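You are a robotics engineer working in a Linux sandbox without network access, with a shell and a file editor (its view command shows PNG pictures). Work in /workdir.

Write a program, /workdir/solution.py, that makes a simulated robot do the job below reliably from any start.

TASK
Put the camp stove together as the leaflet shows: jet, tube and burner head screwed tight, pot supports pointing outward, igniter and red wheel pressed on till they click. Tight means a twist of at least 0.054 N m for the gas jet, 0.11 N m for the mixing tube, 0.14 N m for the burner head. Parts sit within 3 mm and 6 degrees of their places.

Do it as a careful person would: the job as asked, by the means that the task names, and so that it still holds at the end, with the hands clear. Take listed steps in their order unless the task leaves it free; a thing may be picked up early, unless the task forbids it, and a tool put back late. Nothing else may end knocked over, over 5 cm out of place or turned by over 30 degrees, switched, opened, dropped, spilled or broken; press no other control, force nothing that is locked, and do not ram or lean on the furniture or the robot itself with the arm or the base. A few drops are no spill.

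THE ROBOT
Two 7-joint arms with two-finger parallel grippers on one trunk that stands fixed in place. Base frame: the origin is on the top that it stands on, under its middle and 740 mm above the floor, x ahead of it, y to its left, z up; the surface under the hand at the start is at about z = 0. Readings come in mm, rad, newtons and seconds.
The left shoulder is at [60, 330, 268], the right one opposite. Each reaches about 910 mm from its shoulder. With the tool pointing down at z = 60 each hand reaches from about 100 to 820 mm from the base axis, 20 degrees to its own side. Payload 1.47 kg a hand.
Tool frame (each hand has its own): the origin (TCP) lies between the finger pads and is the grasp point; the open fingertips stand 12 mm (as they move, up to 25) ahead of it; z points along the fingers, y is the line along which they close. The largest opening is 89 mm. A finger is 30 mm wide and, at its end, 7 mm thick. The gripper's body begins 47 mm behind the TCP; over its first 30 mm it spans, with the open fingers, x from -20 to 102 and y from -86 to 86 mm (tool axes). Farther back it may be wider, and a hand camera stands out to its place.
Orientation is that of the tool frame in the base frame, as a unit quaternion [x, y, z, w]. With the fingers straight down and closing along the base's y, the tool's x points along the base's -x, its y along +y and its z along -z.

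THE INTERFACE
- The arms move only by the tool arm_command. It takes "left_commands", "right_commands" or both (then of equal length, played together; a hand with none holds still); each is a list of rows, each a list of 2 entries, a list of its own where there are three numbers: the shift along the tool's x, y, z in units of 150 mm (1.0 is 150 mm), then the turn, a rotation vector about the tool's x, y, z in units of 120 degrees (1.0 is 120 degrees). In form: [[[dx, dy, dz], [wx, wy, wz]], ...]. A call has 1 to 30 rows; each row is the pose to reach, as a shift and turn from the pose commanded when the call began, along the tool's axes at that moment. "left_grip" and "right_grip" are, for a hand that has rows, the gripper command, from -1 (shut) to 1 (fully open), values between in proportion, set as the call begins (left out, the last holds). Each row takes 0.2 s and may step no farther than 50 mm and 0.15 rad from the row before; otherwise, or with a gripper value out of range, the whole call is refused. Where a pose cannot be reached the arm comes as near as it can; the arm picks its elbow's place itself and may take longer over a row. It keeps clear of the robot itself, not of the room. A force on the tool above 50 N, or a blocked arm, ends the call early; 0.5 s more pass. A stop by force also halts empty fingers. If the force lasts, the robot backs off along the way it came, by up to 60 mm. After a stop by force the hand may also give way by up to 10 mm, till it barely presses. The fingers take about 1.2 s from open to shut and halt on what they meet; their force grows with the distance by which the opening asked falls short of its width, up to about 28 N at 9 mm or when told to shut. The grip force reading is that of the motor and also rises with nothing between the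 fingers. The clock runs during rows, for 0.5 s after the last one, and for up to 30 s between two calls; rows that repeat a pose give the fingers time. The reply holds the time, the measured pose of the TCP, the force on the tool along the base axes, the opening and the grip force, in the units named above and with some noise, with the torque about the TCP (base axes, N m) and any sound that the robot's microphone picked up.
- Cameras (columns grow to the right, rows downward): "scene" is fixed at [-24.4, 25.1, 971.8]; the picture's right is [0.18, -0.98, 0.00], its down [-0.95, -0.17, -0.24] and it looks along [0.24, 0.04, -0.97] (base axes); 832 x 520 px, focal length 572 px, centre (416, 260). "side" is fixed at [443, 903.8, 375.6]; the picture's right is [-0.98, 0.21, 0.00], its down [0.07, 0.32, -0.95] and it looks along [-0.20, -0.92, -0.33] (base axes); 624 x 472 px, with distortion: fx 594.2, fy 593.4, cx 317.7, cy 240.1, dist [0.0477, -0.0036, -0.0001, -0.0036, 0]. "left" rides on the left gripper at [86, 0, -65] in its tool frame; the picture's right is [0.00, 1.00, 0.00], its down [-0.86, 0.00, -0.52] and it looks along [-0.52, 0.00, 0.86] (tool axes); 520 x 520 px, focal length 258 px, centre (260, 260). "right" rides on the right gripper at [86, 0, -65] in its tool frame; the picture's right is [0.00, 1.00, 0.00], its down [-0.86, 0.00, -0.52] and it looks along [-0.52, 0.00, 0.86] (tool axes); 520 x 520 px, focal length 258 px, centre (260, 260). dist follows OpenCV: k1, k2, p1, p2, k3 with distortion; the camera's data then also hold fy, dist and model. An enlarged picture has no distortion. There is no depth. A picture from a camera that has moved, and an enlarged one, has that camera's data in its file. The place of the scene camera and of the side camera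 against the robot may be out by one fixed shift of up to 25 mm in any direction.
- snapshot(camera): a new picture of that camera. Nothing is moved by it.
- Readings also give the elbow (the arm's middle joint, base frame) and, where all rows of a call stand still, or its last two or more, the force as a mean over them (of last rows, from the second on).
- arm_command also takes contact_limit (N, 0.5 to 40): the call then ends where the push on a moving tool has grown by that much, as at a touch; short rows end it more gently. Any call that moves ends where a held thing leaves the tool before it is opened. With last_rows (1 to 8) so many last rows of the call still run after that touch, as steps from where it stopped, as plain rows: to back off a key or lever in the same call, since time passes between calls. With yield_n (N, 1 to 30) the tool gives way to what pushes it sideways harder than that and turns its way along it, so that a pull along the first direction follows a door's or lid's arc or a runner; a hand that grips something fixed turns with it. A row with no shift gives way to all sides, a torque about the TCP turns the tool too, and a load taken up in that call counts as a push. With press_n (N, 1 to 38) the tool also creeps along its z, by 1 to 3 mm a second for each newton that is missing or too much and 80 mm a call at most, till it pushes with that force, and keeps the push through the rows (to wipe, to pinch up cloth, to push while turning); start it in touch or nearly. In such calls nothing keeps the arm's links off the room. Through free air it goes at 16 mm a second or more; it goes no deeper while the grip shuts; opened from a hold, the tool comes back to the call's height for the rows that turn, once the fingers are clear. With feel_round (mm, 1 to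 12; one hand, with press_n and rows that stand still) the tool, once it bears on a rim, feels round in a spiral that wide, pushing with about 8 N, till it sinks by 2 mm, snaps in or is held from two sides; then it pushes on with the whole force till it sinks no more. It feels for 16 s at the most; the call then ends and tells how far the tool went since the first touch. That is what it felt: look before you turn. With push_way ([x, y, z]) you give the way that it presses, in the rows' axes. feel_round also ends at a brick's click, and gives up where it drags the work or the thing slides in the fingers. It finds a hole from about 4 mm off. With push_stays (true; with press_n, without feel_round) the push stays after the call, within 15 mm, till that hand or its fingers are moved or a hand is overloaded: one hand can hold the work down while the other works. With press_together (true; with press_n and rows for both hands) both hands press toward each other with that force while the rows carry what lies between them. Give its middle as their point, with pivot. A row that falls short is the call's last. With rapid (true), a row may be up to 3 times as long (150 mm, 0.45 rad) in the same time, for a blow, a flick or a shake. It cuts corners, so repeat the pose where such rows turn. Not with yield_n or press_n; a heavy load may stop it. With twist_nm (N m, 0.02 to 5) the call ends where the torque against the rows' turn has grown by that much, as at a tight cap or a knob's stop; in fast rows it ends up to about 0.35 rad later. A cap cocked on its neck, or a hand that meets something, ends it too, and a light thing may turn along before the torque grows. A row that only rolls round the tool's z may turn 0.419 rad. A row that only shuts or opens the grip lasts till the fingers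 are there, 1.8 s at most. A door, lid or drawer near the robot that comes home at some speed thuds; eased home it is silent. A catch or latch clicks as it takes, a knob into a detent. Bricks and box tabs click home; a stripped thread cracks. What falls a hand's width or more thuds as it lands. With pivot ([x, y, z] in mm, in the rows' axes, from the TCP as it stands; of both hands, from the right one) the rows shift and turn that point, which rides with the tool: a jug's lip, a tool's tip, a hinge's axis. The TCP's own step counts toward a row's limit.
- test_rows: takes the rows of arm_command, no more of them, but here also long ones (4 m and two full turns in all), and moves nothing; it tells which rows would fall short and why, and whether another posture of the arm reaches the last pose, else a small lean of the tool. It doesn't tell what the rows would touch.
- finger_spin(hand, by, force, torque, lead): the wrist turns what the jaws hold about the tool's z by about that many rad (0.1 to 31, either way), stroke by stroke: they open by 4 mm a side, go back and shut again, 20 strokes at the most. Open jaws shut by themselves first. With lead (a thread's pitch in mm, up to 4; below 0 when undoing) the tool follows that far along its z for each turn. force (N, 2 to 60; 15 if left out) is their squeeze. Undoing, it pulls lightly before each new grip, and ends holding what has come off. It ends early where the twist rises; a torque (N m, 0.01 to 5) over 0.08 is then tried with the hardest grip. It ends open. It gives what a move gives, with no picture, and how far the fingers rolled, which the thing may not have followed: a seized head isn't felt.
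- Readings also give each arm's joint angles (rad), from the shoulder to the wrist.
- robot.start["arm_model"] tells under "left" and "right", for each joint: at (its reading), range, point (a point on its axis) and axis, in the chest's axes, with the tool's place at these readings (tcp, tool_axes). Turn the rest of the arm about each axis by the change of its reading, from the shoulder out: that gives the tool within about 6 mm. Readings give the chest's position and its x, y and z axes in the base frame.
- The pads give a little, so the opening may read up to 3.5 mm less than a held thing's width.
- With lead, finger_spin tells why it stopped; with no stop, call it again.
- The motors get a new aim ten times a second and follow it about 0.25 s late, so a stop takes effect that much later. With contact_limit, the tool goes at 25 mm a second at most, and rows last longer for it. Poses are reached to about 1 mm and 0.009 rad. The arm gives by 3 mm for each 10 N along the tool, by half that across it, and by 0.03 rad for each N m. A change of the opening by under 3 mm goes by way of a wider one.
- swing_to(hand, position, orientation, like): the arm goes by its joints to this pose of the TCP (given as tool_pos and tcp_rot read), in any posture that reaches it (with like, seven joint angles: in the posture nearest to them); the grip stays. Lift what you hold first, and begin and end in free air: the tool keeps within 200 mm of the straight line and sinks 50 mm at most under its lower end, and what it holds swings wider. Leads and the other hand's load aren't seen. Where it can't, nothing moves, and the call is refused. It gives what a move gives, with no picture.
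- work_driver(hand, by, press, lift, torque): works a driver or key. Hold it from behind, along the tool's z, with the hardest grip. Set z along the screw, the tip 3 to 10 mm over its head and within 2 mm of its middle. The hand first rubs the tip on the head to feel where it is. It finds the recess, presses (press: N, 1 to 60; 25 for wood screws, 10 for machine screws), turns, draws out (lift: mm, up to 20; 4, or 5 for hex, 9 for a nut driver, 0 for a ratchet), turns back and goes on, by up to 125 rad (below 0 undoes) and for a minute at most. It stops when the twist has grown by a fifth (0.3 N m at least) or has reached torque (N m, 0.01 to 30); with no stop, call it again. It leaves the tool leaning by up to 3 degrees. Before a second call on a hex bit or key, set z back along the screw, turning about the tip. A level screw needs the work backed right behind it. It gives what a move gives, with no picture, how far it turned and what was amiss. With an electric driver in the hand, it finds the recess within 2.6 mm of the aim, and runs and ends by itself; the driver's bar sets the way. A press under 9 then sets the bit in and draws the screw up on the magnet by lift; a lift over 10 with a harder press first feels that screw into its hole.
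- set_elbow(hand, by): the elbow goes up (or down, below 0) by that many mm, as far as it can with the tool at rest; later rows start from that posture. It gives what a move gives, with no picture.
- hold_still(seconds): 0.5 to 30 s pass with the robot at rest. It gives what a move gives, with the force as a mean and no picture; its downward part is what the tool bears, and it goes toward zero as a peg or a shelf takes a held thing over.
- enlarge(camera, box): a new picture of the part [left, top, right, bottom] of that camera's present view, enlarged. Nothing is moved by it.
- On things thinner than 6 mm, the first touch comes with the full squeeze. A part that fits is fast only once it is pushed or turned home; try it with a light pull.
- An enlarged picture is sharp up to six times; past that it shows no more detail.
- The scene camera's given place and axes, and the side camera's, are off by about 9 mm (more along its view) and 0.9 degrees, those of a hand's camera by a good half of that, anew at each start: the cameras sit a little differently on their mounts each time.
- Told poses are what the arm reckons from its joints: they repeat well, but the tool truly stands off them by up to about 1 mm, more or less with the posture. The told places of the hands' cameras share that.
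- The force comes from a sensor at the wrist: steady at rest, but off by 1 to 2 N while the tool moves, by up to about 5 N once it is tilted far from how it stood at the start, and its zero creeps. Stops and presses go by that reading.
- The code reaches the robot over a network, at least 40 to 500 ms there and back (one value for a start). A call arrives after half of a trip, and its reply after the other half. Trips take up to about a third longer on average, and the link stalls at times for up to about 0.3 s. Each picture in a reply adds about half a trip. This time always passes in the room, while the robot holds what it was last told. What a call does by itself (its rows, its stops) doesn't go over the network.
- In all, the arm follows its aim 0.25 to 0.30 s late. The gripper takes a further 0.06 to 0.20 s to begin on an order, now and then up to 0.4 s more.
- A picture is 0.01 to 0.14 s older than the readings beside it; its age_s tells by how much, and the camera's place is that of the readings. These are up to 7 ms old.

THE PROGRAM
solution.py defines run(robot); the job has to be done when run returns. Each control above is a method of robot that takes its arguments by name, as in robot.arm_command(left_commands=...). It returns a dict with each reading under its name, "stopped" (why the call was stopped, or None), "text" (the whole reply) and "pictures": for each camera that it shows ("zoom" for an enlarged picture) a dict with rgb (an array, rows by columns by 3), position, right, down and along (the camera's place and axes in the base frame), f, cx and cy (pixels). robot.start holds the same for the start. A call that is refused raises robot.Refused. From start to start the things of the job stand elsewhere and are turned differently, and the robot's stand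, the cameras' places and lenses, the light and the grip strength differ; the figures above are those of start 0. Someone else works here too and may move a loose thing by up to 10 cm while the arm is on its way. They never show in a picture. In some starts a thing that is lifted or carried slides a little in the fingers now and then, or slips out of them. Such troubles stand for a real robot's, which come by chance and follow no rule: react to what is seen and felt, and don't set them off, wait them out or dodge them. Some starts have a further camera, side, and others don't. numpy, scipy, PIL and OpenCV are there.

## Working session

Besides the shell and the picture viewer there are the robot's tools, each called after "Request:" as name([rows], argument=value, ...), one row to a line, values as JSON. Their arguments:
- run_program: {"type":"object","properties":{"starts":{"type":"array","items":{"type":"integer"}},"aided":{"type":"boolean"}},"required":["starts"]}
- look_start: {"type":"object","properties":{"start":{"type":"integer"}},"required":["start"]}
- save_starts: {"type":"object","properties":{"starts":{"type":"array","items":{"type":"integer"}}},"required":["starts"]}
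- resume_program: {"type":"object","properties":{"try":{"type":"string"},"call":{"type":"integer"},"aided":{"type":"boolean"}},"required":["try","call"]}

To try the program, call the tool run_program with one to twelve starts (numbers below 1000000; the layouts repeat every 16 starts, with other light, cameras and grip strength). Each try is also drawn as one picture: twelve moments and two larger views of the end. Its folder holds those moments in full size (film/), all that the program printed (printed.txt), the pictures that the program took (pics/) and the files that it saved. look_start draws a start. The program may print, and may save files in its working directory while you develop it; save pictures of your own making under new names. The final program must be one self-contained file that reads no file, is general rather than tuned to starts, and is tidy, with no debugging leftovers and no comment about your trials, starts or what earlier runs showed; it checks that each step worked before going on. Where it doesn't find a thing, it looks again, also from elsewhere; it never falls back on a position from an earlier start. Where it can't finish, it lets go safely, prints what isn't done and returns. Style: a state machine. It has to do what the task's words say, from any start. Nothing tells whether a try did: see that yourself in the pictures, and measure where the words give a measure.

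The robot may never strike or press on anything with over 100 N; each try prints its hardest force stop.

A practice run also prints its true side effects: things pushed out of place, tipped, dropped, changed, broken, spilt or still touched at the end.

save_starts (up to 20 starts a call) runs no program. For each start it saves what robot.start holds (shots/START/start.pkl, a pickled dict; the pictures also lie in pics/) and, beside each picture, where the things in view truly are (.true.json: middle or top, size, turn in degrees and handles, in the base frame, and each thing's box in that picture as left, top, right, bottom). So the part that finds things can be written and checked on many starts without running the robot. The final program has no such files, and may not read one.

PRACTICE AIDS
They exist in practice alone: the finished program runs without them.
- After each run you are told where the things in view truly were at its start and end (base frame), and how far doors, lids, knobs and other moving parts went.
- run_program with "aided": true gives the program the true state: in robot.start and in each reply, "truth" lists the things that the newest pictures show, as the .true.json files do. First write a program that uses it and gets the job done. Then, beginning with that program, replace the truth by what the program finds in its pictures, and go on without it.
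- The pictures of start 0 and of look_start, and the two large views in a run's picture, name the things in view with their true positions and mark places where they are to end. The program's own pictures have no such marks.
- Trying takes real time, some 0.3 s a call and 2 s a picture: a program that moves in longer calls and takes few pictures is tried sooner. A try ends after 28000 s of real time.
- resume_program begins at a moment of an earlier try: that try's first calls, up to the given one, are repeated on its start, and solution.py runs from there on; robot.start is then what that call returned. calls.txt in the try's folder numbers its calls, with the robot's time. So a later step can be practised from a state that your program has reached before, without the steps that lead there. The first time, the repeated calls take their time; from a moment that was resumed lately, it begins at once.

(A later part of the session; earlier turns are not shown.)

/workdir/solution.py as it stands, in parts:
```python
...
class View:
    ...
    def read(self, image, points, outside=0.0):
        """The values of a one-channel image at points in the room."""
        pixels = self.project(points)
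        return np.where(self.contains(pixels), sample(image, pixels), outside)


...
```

```bash
cd /workdir; cat build.sh; wc -l src/*.py dev/*.py; ./build.sh; python -c "import ast;ast.parse(open('solution.py').read())"; cat dev/wrap.py
```

```text
#!/bin/bash
# build.sh [dev] [extra files]: concatenates the sources into solution.py
cd /workdir
cat src/*.py > solution.py
if [ "$1" = dev ]; then shift; cat dev/wrap.py "$@" >> solution.py; fi
python3 -m py_compile solution.py && python3 -m pyflakes solution.py 2>/dev/null | head
wc -l solution.py
   220 src/a_geo.py
   118 src/b_things.py
   184 src/c_vision.py
   111 src/d_find.py
   237 src/e_arm.py
   153 src/f_table.py
   271 src/g_plan.py
   580 src/h_job.py
    46 dev/base.py
    14 dev/cal1.py
    14 dev/cal2.py
    26 dev/col1.py
    25 dev/col2.py
    75 dev/dv.py
    21 dev/env.py
    19 dev/fitbase.py
    14 dev/fitbase2.py
    16 dev/fitbase3.py
    26 dev/fitparts.py
    37 dev/fitparts2.py
    21 dev/fitparts3.py
    32 dev/fitparts4.py
   180 dev/geo.py
    13 dev/leaf.py
     8 dev/lib.py
    12 dev/models.py
    20 dev/mont.py
    40 dev/shapes.py
    29 dev/t_drop.py
    24 dev/t_find.py
    10 dev/t_find2.py
    14 dev/t_find3.py
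    22 dev/t_plan.py
    15 dev/t_plan2.py
    12 dev/t_scene.py
    19 dev/t_sup.py
    28 dev/t_table.py
    15 dev/truth.py
   114 dev/vis.py
    14 dev/w.py
    87 dev/wrap.py
    59 dev/x0.py
   156 dev/x1.py
    24 dev/x2.py
    33 dev/x3.py
    61 dev/x4.py
  3269 total
1874 solution.py


# ================= development logging (not part of the final program)
import builtins, time as _time, traceback as _tb
np.set_printoptions(precision=1, suppress=True, linewidth=220)
_LOG = open("log.txt", "w")
_S = dict(n=0, clock=0, truth=[], pic=0, job=None)
def _log(*a):
    builtins.print(*a, file=_LOG); _LOG.flush()
def print(*a):
    builtins.print(f"[{_S['n']}]", *a); _log("PRINT", *a)
class _Robot:
    def __init__(self, r):
        self._r = r; self.start = r.start; self.Refused = r.Refused; self.last = dict(r.start)
    def __getattr__(self, name):
        def call(**kw):
            try:
                rep = getattr(self._r, name)(**kw)
            except self._r.Refused as e:
                _S['n'] += 1
                _log(f"  {_S['n']} {name} REFUSED {e} {kw if name!='arm_command' else ''}"); raise
            _S['n'] += 1
            self.last.update(rep)
            if rep.get("truth"): _S['truth'] = rep["truth"]
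            if name in ("enlarge", "snapshot"): return rep
            side = kw.get("hand") or ("left" if "left_commands" in kw else "right")
            g = lambda k: self.last[f"{side}_{k}"]
            R = Rotation.from_quat(g("tcp_rot")).as_matrix()
            opts = {k.replace(side + "_", ""): (len(v) if k.endswith("commands") else round(v, 2) if isinstance(v, float) else v) for k, v in kw.items() if k not in ("hand", "position", "orientation", "like")}
            heard = [l for l in rep["text"].splitlines() if l.startswith("heard")]
            _log(f"  {_S['n']} t={self.last['clock']:.0f} {side[0]} {name[:5]} {' '.join(f'{k[:5]}={v}' for k, v in opts.items())} p={np.array(g('tool_pos'))} yaw={math.degrees(bearing(R[:,0])):.0f} tilt={math.degrees(angle_between(R[:,2],-UP)):.1f} F={np.array(g('contact_force'))} Tz={g('wrist_torque')[2]:.3f} w={g('gripper_width')} j7={math.degrees(g('joint angles')[6]):.0f} j3={math.degrees(g('joint angles')[2]):.0f} {(rep['stopped'] or '')[:90]} {heard or ''}")
            return rep
        return call
def _wrap_state(name):
    f = getattr(Job, name)
    def g(self):
        _log(f"== {name.upper()} {self.part.kind.name if self.part else ''} effort={self.effort}")
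        t = _time.process_time()
        try:
            return f(self)
        finally:
            _log(f"   (cpu {_time.process_time()-t:.1f})")
    setattr(Job, name, g)
for _st in State:
    if hasattr(Job, _st.name.lower()): _wrap_state(_st.name.lower())
def _truth_for(kind, pose):
    ts = [t for t in _S['truth'] if t.get('name') == kind.name]
    if not ts: return ""
    mid = pose(kind.middle)
    t = min(ts, key=lambda t: np.linalg.norm(np.array(t.get('centre', t.get('top'))) - mid))
    return f" ERR={mid - np.array(t.get('centre', t.get('top')))}"
_KINDS = [BASE, REST, PEG_BLOCK, LEAFLET, *dict.fromkeys(ORDER)]
def _save(view, items, tag):
    im = view.rgb[..., ::-1].copy()
    for solids, pose, bl in items:
        for u in view.project(pose(outline(solids, pose, view, bl, 5)[0])):
            cv2.circle(im, (int(round(u[0])), int(round(u[1]))), 1, (0, 255, 0), -1)
    cv2.imwrite(f"ov_{_S['n']:03d}_{tag}.jpg", im, [cv2.IMWRITE_JPEG_QUALITY, 80])
_locate = locate
def locate(solids, poses, view, radius, spread, blockers=(), **kw):
    pose, q = _locate(solids, poses, view, radius, spread, blockers, **kw)
    if kw.get("steps", 16) > 8:
        kind = next(k for k in _KINDS if k.solids is solids)
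        _log(f"   [{_S['n']}] fit {kind.name} q={q:.2f} p={pose.p} yaw={pose.yaw/DEG:.1f} tilt={angle_between(pose.axis, UP)/DEG:.1f} moved={pose.p-poses[0].p}{_truth_for(kind, pose)}")
        _save(view, [(solids, pose, blockers)], kind.name.split()[-1])
    return pose, q
_update = Table.update
def _upd(self, view, area, only_missing=False):
    seen = _update(self, view, area, only_missing)
    _log(f"   [{_S['n']}] seen: " + "; ".join(f"{t.kind.name} {t.pose.p[:2]}{_truth_for(t.kind, t.pose)}" for t in seen), "| missing:", [t.kind.name for t in self.missing()])
    _save(view, [(t.kind.solids, t.pose, ()) for t in self.things if t.known], "table")
    return seen
Table.update = _upd
_plan_pick = Job.plan_pick
def _pp(self, parts):
    _plan_pick(self, parts)
    a, t = self.pick.arm, self.pick.tool
    r = a.polar(t)
    _log(f"   pick {self.part.kind.name} {a.side} cost={self.pick.cost:.1f} p={t.p} r={r[0]:.0f} roll={r[3]/DEG:.0f} lean={angle_between(t.axis,-UP)/DEG:.0f}")
Job.plan_pick = _pp
def run(robot):
    job = _S['job'] = Job(_Robot(robot))
    try:
        job.run()
    except Exception:
        _log(_tb.format_exc()); builtins.print(_tb.format_exc())
    builtins.print("clock", job.robot.last["clock"], "calls", _S['n'])
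```

```bash
cd /workdir; cat src/a_geo.py src/b_things.py
```

```text
"""Puts the camp stove together: looks for the parts, fits them in the leaflet's order and checks each one.

Lengths are in mm, angles in rad, forces in N and torques in N m.
"""
import math
from contextlib import suppress
from dataclasses import dataclass
from enum import Enum, auto
from functools import cached_property
from itertools import product

import cv2
import numpy as np
from scipy.optimize import least_squares
from scipy.spatial.transform import Rotation

# ---------------------------------------------------------------- geometry

UP = np.array([0.0, 0.0, 1.0])
DEG = math.pi / 180


def unit(v):
    v = np.asarray(v, float)
    return v / np.maximum(np.linalg.norm(v, axis=-1, keepdims=True), 1e-12)


def wrap(angle):
    return (angle + math.pi) % math.tau - math.pi


def heading(angle):
    return np.array([math.cos(angle), math.sin(angle), 0.0])


def bearing(v):
    return math.atan2(v[1], v[0])


def span(v):
    """The length of a vector as seen from above."""
    return math.hypot(v[0], v[1])


def angle_between(a, b):
    return math.acos(np.clip(a @ b, -1, 1))


def turn_about(axis, a, b):
    """The signed angle from a to b about an axis."""
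    return math.atan2(np.cross(a, b) @ axis, a @ b - (a @ axis) * (b @ axis))


def ticks(a, b, gap):
    return np.linspace(a, b, max(2, math.ceil(np.linalg.norm(np.subtract(b, a)) / gap) + 1))


class Pose:
    def __init__(self, p=(0, 0, 0), R=None):
        self.p = np.array(p, float)
        self.R = np.eye(3) if R is None else np.array(R, float)

    @staticmethod
    def flat(x, y, z=0.0, yaw=0.0):
        return Pose((x, y, z), Rotation.from_rotvec(UP * yaw).as_matrix())

    @staticmethod
    def step(v):
        return Pose(v[:3], Rotation.from_rotvec(v[3:]).as_matrix())

    @staticmethod
    def turn(x=0.0, y=0.0, z=0.0):
        return Pose.step([0, 0, 0, x, y, z])

    def __matmul__(self, other):
        return Pose(self.R @ other.p + self.p, self.R @ other.R)

    def __call__(self, points):
        return np.asarray(points, float) @ self.R.T + self.p

    def inverse(self):
        return Pose(-self.R.T @ self.p, self.R.T)

    def moved(self, shift):
        return Pose(self.p + shift, self.R)

    def at_height(self, z):
        return self.moved(UP * (z - self.p[2]))

    def vector(self):
        return np.r_[self.p, Rotation.from_matrix(self.R).as_rotvec()]

    @property
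    def yaw(self):
        return bearing(self.R[:, 0])

    @property
    def axis(self):
        return self.R[:, 2]


class Lathe:
    """A solid of revolution, given by its (radius, height) profile."""

    def __init__(self, profile, at=(0, 0), smooth=()):
        self.profile = np.array(profile, float)
        self.at = np.array([at[0], at[1], 0.0])
        self.creases = [k for k, (r, _) in enumerate(profile) if r > 0 and k not in smooth]

    def surface(self, gap):
        rings = np.vstack([ticks(a, b, gap) for a, b in zip(self.profile, self.profile[1:])])
        return self.at + np.array([heading(a) * r + UP * z for r, z in rings
                                   for a in np.linspace(0, math.tau, 1 + int(math.tau * r / gap), endpoint=False)])

    def edges(self, eye, gap):
        eye = eye - self.at
        points, tangents = [], []
        for r, z in self.profile[self.creases]:
            a = np.linspace(0, math.tau, max(16, int(math.tau * r / gap)), endpoint=False)
            points.append(np.c_[r * np.cos(a), r * np.sin(a), np.full_like(a, z)])
            tangents.append(np.c_[-np.sin(a), np.cos(a), np.zeros_like(a)])
        for (r0, z0), (r1, z1) in zip(self.profile, self.profile[1:]):
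            if abs(z1 - z0) < 0.3:
                continue
            cos = (r0 + (r1 - r0) * (eye[2] - z0) / (z1 - z0)) / max(span(eye), 1e-6)
            if abs(cos) >= 1:
                continue
            n = max(1, int(math.hypot(r1 - r0, z1 - z0) / gap))
            t = (np.arange(n)[:, None] + 0.5) / n
            for side in (-1, 1):
                out = heading(bearing(eye) + side * math.acos(cos))
                along = out * (r1 - r0) + UP * (z1 - z0)
                points.append(out * r0 + UP * z0 + t * along)
                tangents.append(np.tile(unit(along), (n, 1)))
        return np.vstack(points) + self.at, np.vstack(tangents)

    def hides(self, points, eye):
        p, d = points - self.at, unit(eye - points)
        hidden = np.zeros(len(p), bool)
        with np.errstate(all="ignore"):
            for (r0, z0), (r1, z1) in zip(self.profile, self.profile[1:]):
                if abs(z1 - z0) < 1e-6:
                    t = (z0 - p[:, 2]) / d[:, 2]
                    r = np.hypot(p[:, 0] + t * d[:, 0], p[:, 1] + t * d[:, 1])
                    hidden |= (t > 0.3) & (r > min(r0, r1)) & (r < max(r0, r1))
                    continue
                slope = (r1 - r0) / (z1 - z0)
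                r, grow = r0 + slope * (p[:, 2] - z0), slope * d[:, 2]
                a = d[:, 0] ** 2 + d[:, 1] ** 2 - grow ** 2
                b = p[:, 0] * d[:, 0] + p[:, 1] * d[:, 1] - r * grow
                root = np.sqrt(b * b - a * (p[:, 0] ** 2 + p[:, 1] ** 2 - r * r))
                for t in ((-b - root) / a, (-b + root) / a):
                    z = p[:, 2] + t * d[:, 2]
                    hidden |= (t > 0.3) & (z > min(z0, z1)) & (z < max(z0, z1))
        return hidden


class Block:
    """A convex solid between two matching polygons; lines are the edges that show in a picture."""

    def __init__(self, bottom, top, pose=None, lines=None):
        pose = pose or Pose()
        self.low, self.high = low, high = pose(bottom), pose(top)
        nxt = np.roll(np.arange(len(low)), -1)
        self.lines = (np.concatenate([np.stack(pair, 1) for pair in ((low, low[nxt]), (high, high[nxt]), (low, high))])
                      if lines is None else pose(np.reshape(lines, (-1, 2, 3))))
        cap = np.cross(low[1] - low[0], low[2] - low[1])
        self.normals = unit(np.vstack([np.cross(low[nxt] - low, high - low), cap, cap]))
        anchors = np.vstack([low, low[0], high[0]])
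        self.normals *= np.sign(np.sum(self.normals * (anchors - (low + high).mean(0) / 2), 1))[:, None]
        self.offsets = np.sum(self.normals * anchors, 1)

    def surface(self, gap):
        rims = list(ticks(self.low, self.high, gap * math.sqrt(len(self.low))))
        for cap in (self.low, self.high):
            rims += list(ticks(cap, np.broadcast_to(cap.mean(0), cap.shape), gap * 3))
        return np.vstack([ticks(a, b, gap) for rim in rims for a, b in ring_of(list(rim))])

    def edges(self, eye, gap):
        points, tangents = [np.zeros((0, 3))], [np.zeros((0, 3))]
        for a, b in self.lines:
            n = max(1, int(np.linalg.norm(b - a) / gap))
            points.append(a + (np.arange(n)[:, None] + 0.5) / n * (b - a))
            tangents.append(np.tile(unit(b - a), (n, 1)))
        return np.vstack(points), np.vstack(tangents)

    def hides(self, points, eye):
        rate = unit(eye - points) @ self.normals.T
        rate[np.abs(rate) < 1e-9] = 1e-9
        t = (self.offsets - 0.02 - points @ self.normals.T) / rate
        enter = np.where(rate < 0, t, 0).max(1).clip(0)
        leave = np.where(rate > 0, t, np.inf).min(1)
        return leave > enter + 0.1


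def rectangle(x0, x1, y0, y1, z):
    return [(x0, y0, z), (x1, y0, z), (x1, y1, z), (x0, y1, z)]


def hexagon(r, z):
    return [heading(k * 60 * DEG) * r + UP * z for k in range(6)]


def ring_of(corners):
    return list(zip(corners, corners[1:] + corners[:1]))


def box(x0, x1, y0, y1, z0, z1, pose=None, lines=None):
    return Block(rectangle(x0, x1, y0, y1, z0), rectangle(x0, x1, y0, y1, z1), pose, lines)


def plate(polygon, thickness, lines=None):
    return Block([(x, -thickness / 2, z) for x, z in polygon], [(x, thickness / 2, z) for x, z in polygon], lines=lines)


def surface_of(solids, gap):
    points = np.vstack([solid.surface(gap) for solid in solids])
    return points[np.unique(np.round(points / (0.7 * gap)), axis=0, return_index=True)[1]]


# ---------------------------------------------------------------- what the things look like and where they go

@dataclass(eq=False)
class Kind:
    name: str
    solids: list
    colour: tuple = ()      # log red/green, log green/blue and log green, each less the table's
    slack: tuple = ()       # how far the colour may stray
    patch: tuple = ()       # inner radius, outer radius and height of the ring that shows the colour
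    border: float = 0.0     # the radius from which the bare table shows
    length: float = 0.0     # half the length over which an oblong thing's patch is drawn out along its y
    period: float = 0.0     # the turn after which it looks the same; 0 for a round thing
    width: float = 0.0      # where it is gripped: the width, and the fingertips' height over its bottom
    hold: float = 0.0
    hold_x: float = 0.0
    seats: tuple = ()       # where it ends, in the stove's frame
    entry: float = 0.0      # the height in that frame at which its bottom meets its counterpart
    twist: float = 0.0      # the twist to which it is screwed
    clicks: bool = False
    tilts: tuple = ()       # the tilts, in degrees, at which it can come to rest after a fall

    @cached_property
    def cloud(self):
        extent = np.ptp(surface_of(self.solids, 50), axis=0).max()
        return surface_of(self.solids, np.clip(extent / 30, 3, 14))

    @cached_property
    def height(self):
        return self.cloud[:, 2].max()

    @cached_property
    def middle(self):
        return (self.cloud.min(0) + self.cloud.max(0)) / 2

    @cached_property
    def size(self):
        return np.ptp(self.cloud, axis=0).max()

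    def resting(self, pose):
        """The pose raised or lowered till the thing touches the table."""
        return pose.moved(-UP * pose(self.cloud)[:, 2].min())

    def stances(self, spot, tilts, gap):
        """Its poses on the table, with its middle over a spot, at these tilts and in all directions."""
        poses = [Pose.turn(z=yaw) @ Pose.turn(y=tilt * DEG) @ Pose.turn(z=30 * DEG) for tilt in tilts
                 for yaw in np.arange(0, math.tau if tilt % 180 else max(self.period, gap) - 1e-6, gap)]
        return [self.resting(pose.moved(spot - pose(self.middle))) for pose in poses]

    def turns(self, gap):
        """Its differently looking turns about the upright."""
        return [Pose.turn(z=a) for a in np.arange(0, max(self.period, gap) - 1e-6, gap)]


def support_solids():
    teeth = [(36 - 2.65 * k, 92 - 1.4 * (k % 2)) for k in range(21)]
    rim = [(-7, 0), (7, 0), (7, 66), (36, 82), *teeth, (-17, 82), (-7, 72.5)]
    lines = [((a[0], y, a[1]), (b[0], y, b[1])) for y in (-1.5, 1.5) for a, b in ring_of(rim)]
    lines += [((x, -1.5, z), (x, 1.5, z)) for x, z in rim]
    return [plate([(-7, 0), (7, 0), (7, 80), (-7, 80)], 3, lines),
            plate([(7, 66), (36, 82), (36, 90.6), (-17, 90.6), (-17, 82), (-7, 72.5)], 3, [])]


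SOCKETS = tuple(Pose.turn(z=(45 + 90 * k) * DEG) @ Pose((55, 0, 12)) for k in range(4))
SLOTS = tuple(Pose((-9.5, 48 * (k - 1.5), 10)) for k in range(4))
LEAN_IN_SLOT = Pose.turn(y=1.9 * DEG)

BASE = Kind("stove base", [
    Lathe([(0, 2.5), (74.87, 2.5), (74.87, 8.8), (71.95, 12), (0, 12)]),
    Lathe([(20, 12), (20, 14), (10.95, 14), (10.95, 25), (9.95, 26), (3.5, 26), (3.5, 33.3), (2.95, 34), (0, 34)],
          smooth=(0, 5, 6)),
    Lathe([(8.95, 12), (8.95, 15), (4, 15), (4, 28), (3, 29), (0, 29)], at=(-46, 0)),
    Lathe([(4, 21), (4, 32), (3, 33), (0, 33)], at=(92, 0)),
    box(70.4, 105.4, -11.7, 11.7, 2.6, 21),
    *(box(-11.5, 11.5, -6.1, 6.1, 0, 20, socket) for socket in SOCKETS),
    *(box(-1, 1, -1, 1, 0, 1, socket, ring_of(rectangle(-9, 9, -3.5, 3.5, 20))) for socket in SOCKETS)],
    (0.48, 0.22, -0.4), (0.32, 0.55, 0.8), (30, 70, 12), 80, period=math.tau)
REST = Kind("slotted rest", [box(-36.8, 36.8, -94.3, 94.3, 0, 9.8),
                             *(box(-12, 12, -6.8, 6.8, 0, 17.7, slot) for slot in SLOTS)],
            (0.18, 0.05, -0.8), (0.15, 0.2, 0.5), (0, 32, 10), 46, length=58, period=math.tau)
PEG_BLOCK = Kind("peg block", [box(-22.5, 22.5, -22.5, 22.5, 0, 9), Lathe([(3, 9), (3, 21), (0, 21)])],
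                 (0.18, 0.05, -0.65), (0.15, 0.2, 0.5), (6, 20, 9), 32, period=90 * DEG)
BOARD = [(-210, -96.5, 0), (210, -96.5, 0), (210, 55, 265), (-210, 55, 265)]
LEAFLET = Kind("leaflet", [Block(*([(x, -96.5, 0), (x, 96.5, 0), (x, 55, 265)] for x in (-210, 210)),
                                 lines=ring_of(BOARD))],
               (-0.11, -0.22, 0.2), (0.08, 0.12, 0.45), period=math.tau)

JET = Kind("gas jet", [Block(hexagon(8, 0), hexagon(8, 12)), Block(hexagon(5, 12), hexagon(3, 16))],
           (0.13, 0.65, -0.4), (0.15, 0.5, 0.9), (0, 6.5, 10), 12, period=60 * DEG,
           width=13.9, hold=3, seats=(Pose((0, 0, 26)),), entry=34, twist=0.10, tilts=(90, 137))
TUBE = Kind("mixing tube", [Lathe([(0, 0), (14.5, 0), (14.5, 44), (13.5, 45), (10, 45), (10, 56), (9, 57), (6.85, 57),
                                   (6.85, 1)], smooth=(8,))],
            (-0.09, -0.17, -0.3), (0.1, 0.15, 1.0), (0, 13, 50), 20,
            width=29, hold=20, seats=(Pose((0, 0, 14)),), entry=42, twist=0.19, tilts=(90, 180))
COLLAR = Kind("air collar", [Lathe([(15.25, 0), (19.5, 0), (19.5, 16), (18.9, 16.6), (16.2, 16.6), (15.25, 15.6),
                                    (15.25, 0)], smooth=(2, 6))],
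              (-0.58, -0.69, -0.7), (0.45, 0.3, 1.0), (15, 19, 14), 25,
              width=39, hold=5, seats=(Pose((0, 0, 14)),), entry=71, tilts=(90,))
GUARD = Kind("wind guard", [Lathe([(10.5, 0), (14, 0), (27.9, 4.4), (28.9, 13.4), (27.3, 13.4), (26, 5.6), (10.5, 2.4),
                                   (10.5, 0)], smooth=(1, 7))],
             (-0.13, -0.23, -0.2), (0.1, 0.15, 1.0), (13, 27, 7), 33,
             width=57.5, hold=2.5, seats=(Pose((0, 0, 59)),), entry=71, tilts=(180,))
HEAD = Kind("burner head", [Lathe([(0, 11), (10.3, 11), (10.3, 0), (13.9, 0), (13.9, 14), (20, 14), (20, 26),
                                   (15, 28.6), (8, 30.4), (0, 31)], smooth=(1, 7, 8))],
            (0.12, 0.4, -0.4), (0.12, 0.25, 0.8), (0, 18, 25), 27,
            width=40, hold=14.5, seats=(Pose((0, 0, 61)),), entry=71, twist=0.24, tilts=(67, 90, 180))
IGNITER = Kind("igniter", [Lathe([(0, 0), (9, 0), (9, 36), (7, 39), (3, 39), (3, 60), (0.7, 60), (0.7, 67), (0, 67)],
                                 smooth=(2, 6))],
               (-0.09, -0.18, -1.5), (0.2, 0.25, 0.8), (0, 8, 20), 16,
               width=18, hold=19, seats=(Pose((-46, 0, 15)),), entry=29, clicks=True, tilts=(90,))
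SUPPORT = Kind("pot support", support_solids(), period=math.tau, width=3, hold=73, hold_x=5, seats=SOCKETS, entry=32)
WHEEL = Kind("valve wheel", [Lathe([(0, 11), (4.5, 11), (4.5, 0), (14.85, 0), (14.85, 15.1), (13.05, 17.5), (0, 17.5)],
                                   smooth=(1,))],
             (1.0, -0.09, -0.9), (0.5, 0.2, 0.8), (0, 13, 15), 20,
             width=29.7, hold=3, seats=(Pose((92, 0, 22.3)),), entry=33, clicks=True, tilts=(90, 180))

ORDER = (JET, TUBE, COLLAR, GUARD, HEAD, IGNITER, SUPPORT, SUPPORT, SUPPORT, SUPPORT, WHEEL)
```

```bash
cd /workdir; cat src/c_vision.py src/d_find.py
```

```text
# ---------------------------------------------------------------- fitting a shape to the edges in a picture

WORK_AREA = (np.array([300.0, 0.0, 0.0]), 680)


class View:
    def __init__(self, rgb, camera, f, cx, cy):
        self.rgb, self.camera, self.f = rgb, camera, f
        self.centre = np.array([cx, cy]) - 0.5
        self.size = np.array(rgb.shape[1::-1])
        self.explained = np.zeros(rgb.shape[:2], np.uint8)

    @staticmethod
    def of(picture, camera=None):
        axes = Rotation.from_matrix(np.c_[picture["right"], picture["down"], picture["along"]]).as_matrix()
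        return View(np.asarray(picture["rgb"]), camera or Pose(picture["position"], axes),
                    picture["f"], picture["cx"], picture["cy"])

    @cached_property
    def tone(self):
        return cv2.GaussianBlur(np.sqrt(self.rgb.astype(np.float32) / 255), (0, 0), 0.9)

    @cached_property
    def slopes(self):
        return [cv2.Sobel(self.tone, cv2.CV_32F, dx, 1 - dx) / 8 for dx in (1, 0)]

    @cached_property
    def colour(self):
        """The picture's colours relative to the wooden table's, which takes out the light and the colour cast."""
        red, green, blue = cv2.split(np.log(cv2.GaussianBlur(self.rgb.astype(np.float32), (0, 0), 0.7) + 6))
        colour = np.dstack([red - green, green - blue, green])
        rows, columns = np.mgrid[0:self.size[1]:4, 0:self.size[0]:4].reshape(2, -1)
        some = colour[rows, columns]
        rays = np.c_[np.c_[columns, rows] - self.centre, np.full(len(rows), self.f)] @ self.camera.R.T
        spots = self.camera.p + rays * self.camera.p[2] / np.maximum(-rays[:, 2:], 1e-3)
        wooden = (np.abs(some[:, 0] - 0.16) < 0.16) & (np.abs(some[:, 1] - 0.36) < 0.22) & (some[:, 2] > 4.2)
        weights = (wooden + 1e-6) / (1 + (np.linalg.norm(spots - WORK_AREA[0], axis=1) / 300) ** 6)
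        return colour - [weighted_median(channel, weights) for channel in some.T]

    @cached_property
    def bare(self):
        return self.likeness((0, 0, -0.1), (0.07, 0.12, 0.8))

    def likeness(self, colour, slack):
        return np.exp(-np.sum(((self.colour - colour) / slack) ** 2, -1) ** 2 / 2).astype(np.float32)

    def explain(self, points, margin=0.0):
        """Marks the part of the picture that a known thing takes up."""
        points = points[(points - self.camera.p) @ self.camera.axis > 10]
        if len(points):
            hull = cv2.convexHull(self.project(points).clip(-1e4, 1e4).astype(np.int32))
            cv2.fillConvexPoly(self.explained, hull, 1)
            cv2.polylines(self.explained, [hull], True, 1, 3 + int(min(2 * margin * self.scale(points.mean(0)), 200)))

    def shrunk(self, factor):
        size = np.round(self.size * factor).astype(int)
        factor = size[0] / self.size[0]
        rgb = cv2.resize(self.rgb, tuple(size), interpolation=cv2.INTER_AREA)
        return View(rgb, self.camera, self.f * factor, *((self.centre + 0.5) * factor))

    def project(self, points):
        local = (np.asarray(points, float) - self.camera.p) @ self.camera.R
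        return self.centre + self.f * local[..., :2] / np.maximum(local[..., 2:], 1e-3)

    def scale(self, point):
        return self.f / max((point - self.camera.p) @ self.camera.axis, 1.0)

    def contains(self, pixels, margin=0):
        return np.all((pixels > margin) & (pixels < self.size - 1 - margin), -1)

    def read(self, image, points, outside=0.0):
        """The values of a one-channel image at points in the room."""
        pixels = self.project(points)
        return np.where(self.contains(pixels), sample(image, pixels), outside)


def weighted_median(values, weights):
    order = values.argsort()
    return values[order[np.searchsorted(weights[order].cumsum(), weights.sum() / 2)]]


def sample(image, pixels):
    flat = pixels.reshape(-1, pixels.shape[-2], 2).astype(np.float32)
    out = cv2.remap(image, flat, None, cv2.INTER_LINEAR, borderMode=cv2.BORDER_REPLICATE)
    return out.reshape(pixels.shape[:-1] + image.shape[2:])


def outline(solids, pose, view, blockers=(), gap=7.0):
    """Points and directions of the edges that show; blockers are (solids, pose) of what may stand before them."""
    eye = pose.inverse()(view.camera.p)
    edges = [solid.edges(eye, gap / min(view.scale(pose.p), 20)) for solid in solids]
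    points, tangents = (np.vstack(column) for column in zip(*edges))
    keep = view.contains(view.project(pose(points)), 3)
    points, tangents = points[keep], tangents[keep]
    for others, place in [(solids, pose), *blockers]:
        back = place.inverse()
        for solid in others:
            keep = ~solid.hides((back @ pose)(points), back(view.camera.p))
            points, tangents = points[keep], tangents[keep]
    return points, tangents


def edge_normals(view, pose, points, tangents):
    pixels = view.project(pose(points))
    along = unit(view.project(pose(points + 0.1 * tangents)) - pixels)
    return pixels, along, np.c_[-along[:, 1], along[:, 0]]


def nearest_edges(view, pixels, along, normals, reach):
    steps = np.arange(-reach - 1, reach + 2)
    line = pixels[:, None] + steps[:, None] * normals[:, None]
    profile = sum(sample(view.tone, line + k * along[:, None]) for k in (-2, 0, 2)) / 3
    slope = np.linalg.norm(profile[:, 2:] - profile[:, :-2], axis=2) / 2
    before, here, after = slope[:, :-2], slope[:, 1:-1], slope[:, 2:]
    peaks = np.where((here >= before) & (here > after), here, 0)
    steps = steps[2:-2]
    best = (np.minimum(peaks, 0.03) * np.exp(-0.5 * (steps / (0.6 * reach)) ** 2)).argmax(1)
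    a, b, c, peak = (values[np.arange(len(best)), best] for values in (before, here, after, peaks))
    offset = steps[best] + np.clip(0.5 * (a - c) / np.minimum(a - 2 * b + c, -1e-9), -0.5, 0.5)
    return offset, np.clip((peak - 0.003) / 0.007, 0, 1)


def refine(solids, pose, view, spread, blockers=(), reaches=(8, 6, 4, 3, 3)):
    """Moves the pose onto the edges, within the spread of each of its six freedoms; gives the share that matches."""
    spread = np.array(spread, float)
    free = np.flatnonzero(spread)
    start, quality = pose, 0.0
    for reach in reaches:
        points, tangents = outline(solids, pose, view, blockers)
        if len(points) < 8:
            return pose, 0.0
        pixels, along, normals = edge_normals(view, pose, points, tangents)
        offsets, weights = nearest_edges(view, pixels, along, normals, reach)
        nudged = [view.project((pose @ Pose.step(np.eye(6)[k] * 1e-4))(points)) for k in free]
        rows = np.stack([np.sum((u - pixels) * normals, 1) / 1e-4 for u in nudged], 1)
        stiffness = 9 / spread[free] ** 2
        drift = (start.inverse() @ pose).vector()[free]
        step = np.zeros(6)
        for _ in range(8):
            weight = weights / (1 + ((offsets - rows @ step[free]) / max(0.7, reach / 4)) ** 2)
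            step[free] = np.linalg.solve(rows.T @ (rows * weight[:, None]) + np.diag(stiffness),
                                         rows.T @ (weight * offsets) - stiffness * drift)
        pose = pose @ Pose.step(step)
        quality = float(np.mean(weights * (np.abs(offsets - rows @ step[free]) < 1.2)))
    return pose, quality


def edge_score(view, pixels, normals):
    gx, gy = (sample(slope, pixels) for slope in view.slopes)
    across = np.linalg.norm(gx * normals[..., :1] + gy * normals[..., 1:], axis=-1)
    along = np.linalg.norm(gy * normals[..., :1] - gx * normals[..., 1:], axis=-1)
    return (np.tanh((across - along).clip(0) / 0.025) * view.contains(pixels)).mean(-1)


def search(solids, poses, view, shifts, blockers=(), keep=3):
    """The best few of the poses, each tried at all of the shifts."""
    found = []
    for pose in poses:
        points, tangents = outline(solids, pose, view, blockers, gap=4.0)
        if len(points) < 8:
            continue
        pick = np.linspace(0, len(points) - 1, min(len(points), 250)).astype(int)
        _, _, normals = edge_normals(view, pose, points[pick], tangents[pick])
        score = edge_score(view, view.project(pose(points[pick]) + shifts[:, None]), normals)
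        for _ in range(keep):
            k = score.argmax()
            found.append((score[k], pose.moved(shifts[k])))
            score[np.linalg.norm(shifts - shifts[k], axis=1) < 1.5] = -1
    return [pose for _, pose in sorted(found, key=lambda item: -item[0])[:keep]]


def locate(solids, poses, view, radius, spread, blockers=(), along=((1, 0, 0), (0, 1, 0)), steps=16):
    """The pose and quality of the best fit within a radius, along the given ways, of one of the poses."""
    step = max(0.35, radius / steps)
    grid = np.stack(np.meshgrid(*[ticks(-radius, radius, step)] * len(along)), -1).reshape(-1, len(along))
    shifts = grid[np.linalg.norm(grid, axis=1) <= radius] @ np.array(along)
    coarse = view.shrunk(np.clip(1.3 / (step * view.scale(poses[0].p)), 0.1, 1.0))
    fits = []
    for pose in search(solids, poses, coarse, shifts, blockers):
        pose, _ = refine(solids, pose, coarse, spread, blockers, (4, 3, 3))
        fits.append(refine(solids, pose, view, spread, blockers))
    return max(fits, key=lambda fit: fit[1], default=(poses[0], 0.0))


# ---------------------------------------------------------------- finding things on the table

@dataclass
class Sighting:
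    pose: Pose
    score: float


def table_grid(centre, radius, gap):
    steps = np.arange(-radius, radius + gap / 2, gap)
    x, y = np.meshgrid(centre[0] + steps, centre[1] + steps)
    return np.dstack([x, y, np.zeros_like(x)])


def colour_peaks(view, kind, area):
    """Places that show the kind's colour with bare table around, as (score, pose)."""
    inner, outer, height = kind.patch
    gap = max(2.0, outer / 7)
    grid = table_grid(*area, gap)
    match = view.likeness(kind.colour, kind.slack) * (1 - view.bare)
    inside = view.read(np.where(view.explained, 0, match), grid + UP * height, 0.1)
    around = view.read(np.where(view.explained, np.maximum(view.bare, 0.7), view.bare), grid + UP * height, 0.6)
    best, turned = np.zeros(inside.shape), np.zeros(inside.shape)
    for yaw in np.arange(0, math.pi, 12 * DEG) if kind.length else [0.0]:
        cells = table_grid((0, 0), math.ceil((kind.border + kind.length + 10) / gap) * gap, gap)
        x, y, _ = np.moveaxis(Pose.turn(z=-yaw)(cells), -1, 0)
        r = np.hypot(x, (np.abs(y) - kind.length).clip(0))
        means = [cv2.filter2D(image, -1, mask / mask.sum()) for image, mask in (
            (inside, (r >= inner) & (r <= outer)), (around, (r >= kind.border) & (r <= kind.border + 10)))]
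        score = means[0] * means[1] ** 3
        turned[score > best] = yaw
        best = np.maximum(best, score)
    return [(score, Pose.flat(*grid[k], turned[k])) for score, k in peaks(best, grid, kind.border + kind.length + 10)]


def peaks(scores, grid, apart, count=3):
    for _ in range(count):
        k = np.unravel_index(scores.argmax(), scores.shape)
        if scores[k] > 0.08:
            yield scores[k], k
        scores = np.where(np.linalg.norm(grid - grid[k], axis=-1) < apart, 0, scores)


def sightings(view, kind, area, blockers=()):
    found = []
    for score, place in colour_peaks(view, kind, area):
        if found and score < 0.4 * found[0].score:
            break
        turns = [Pose.turn(z=a * DEG) for a in (-8, -4, 0, 4, 8)] if kind.length else kind.turns(8 * DEG)
        pose, quality = locate(kind.solids, [place @ turn for turn in turns], view, 5 + 0.1 * kind.border + 0.2 * kind.length,
                               (8, 8, 0, 0, 0, 0.3 * bool(kind.period)), blockers, steps=6)
        found.append(Sighting(pose, math.sqrt(score) * quality))
    return found


def sightings_of_fallen(view, kind, area):
    """The same for a part that may lie any way up, and against other things."""
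    gap = 2.0
    grid = table_grid(*area, gap) + UP * kind.width / 2
    match = np.where(view.explained, 0, view.likeness(kind.colour, np.multiply(kind.slack, 1.3)) * (1 - view.bare))
    r = np.linalg.norm(table_grid((0, 0), math.ceil(kind.size / gap / 2 + 10) * gap, gap), axis=-1)
    inside, around = (cv2.filter2D(image, -1, mask / mask.sum()) for image, mask in (
        (view.read(match, grid), r <= kind.width / 2),
        (view.read(np.maximum(view.bare, view.explained), grid, 0.8), (r > kind.size / 2 + 8) & (r < kind.size / 2 + 20))))
    found = []
    for score, k in peaks(inside * around ** 3, grid, kind.size):
        if found and score < 0.4 * found[0].score:
            break
        pose, quality = fit_fallen(view, kind, grid[k], 4 + kind.size / 4)
        found.append(Sighting(pose, math.sqrt(score) * quality))
    return found


def fit_fallen(view, kind, spot, radius, blockers=()):
    """The pose and quality of the stance that fits best; a part that stays clear of the table lies on something."""
    fits = [locate(kind.solids, kind.stances(spot, [tilt], 12 * DEG), view, radius,
                   (5, 5, 5, 0.12, 0.12, 0.3 * bool(kind.period)), blockers, steps=8) for tilt in (0, *kind.tilts)]
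    pose, quality = max(fits, key=lambda fit: fit[1] + 0.04 * (fit is fits[0]))
    if pose.axis[2] > math.cos(6 * DEG):
        pose = Pose.flat(*pose.p, pose.yaw)
    clearance = pose(kind.cloud)[:, 2].min()
    if clearance < 4:
        sight = pose(kind.middle) - view.camera.p
        pose = pose.moved(-sight * clearance / sight[2])
    return pose, quality


def sight_leaflet(view):
    """The leaflet, told by paper just inside its board's outline and bare table just outside."""
    paper = view.likeness(LEAFLET.colour, LEAFLET.slack) - view.bare
    left, right, _, top = np.array(BOARD, float)
    up = unit(top - left)
    rim = [(point, up) for point in ticks(left, right, 30)[1:-1]]
    rim += [(corner + up * height, unit(other - corner)) for corner, other in ((left, right), (right, left))
            for height in ticks(15, 200, 25)]
    points, inward = (np.array(values) for values in zip(*rim))
    grid = table_grid(*WORK_AREA, 12).reshape(-1, 3)
    fits = []
    for yaw in np.arange(0, math.tau, 3 * DEG):
        turn = Pose.turn(z=yaw)
        across, behind, _ = ((grid - WORK_AREA[0]) @ turn.R).T
        places = grid[(behind > 50) & (behind < 550) & (np.abs(across) < 400), None]
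        score = np.mean(view.read(paper, places + turn(points + 12 * inward))
                        - view.read(paper, places + turn(points - 12 * inward)), 1) / 2
        fits.append(Sighting(turn.moved(places[score.argmax(), 0]), score.max()))
    best = max(fits, key=lambda fit: fit.score)
    best.pose, _ = locate(LEAFLET.solids, [best.pose @ Pose.turn(z=a * DEG) for a in (-2, 0, 2)], view, 12,
                          (10, 10, 0, 0, 0, 0.05), steps=6)
    return best
```

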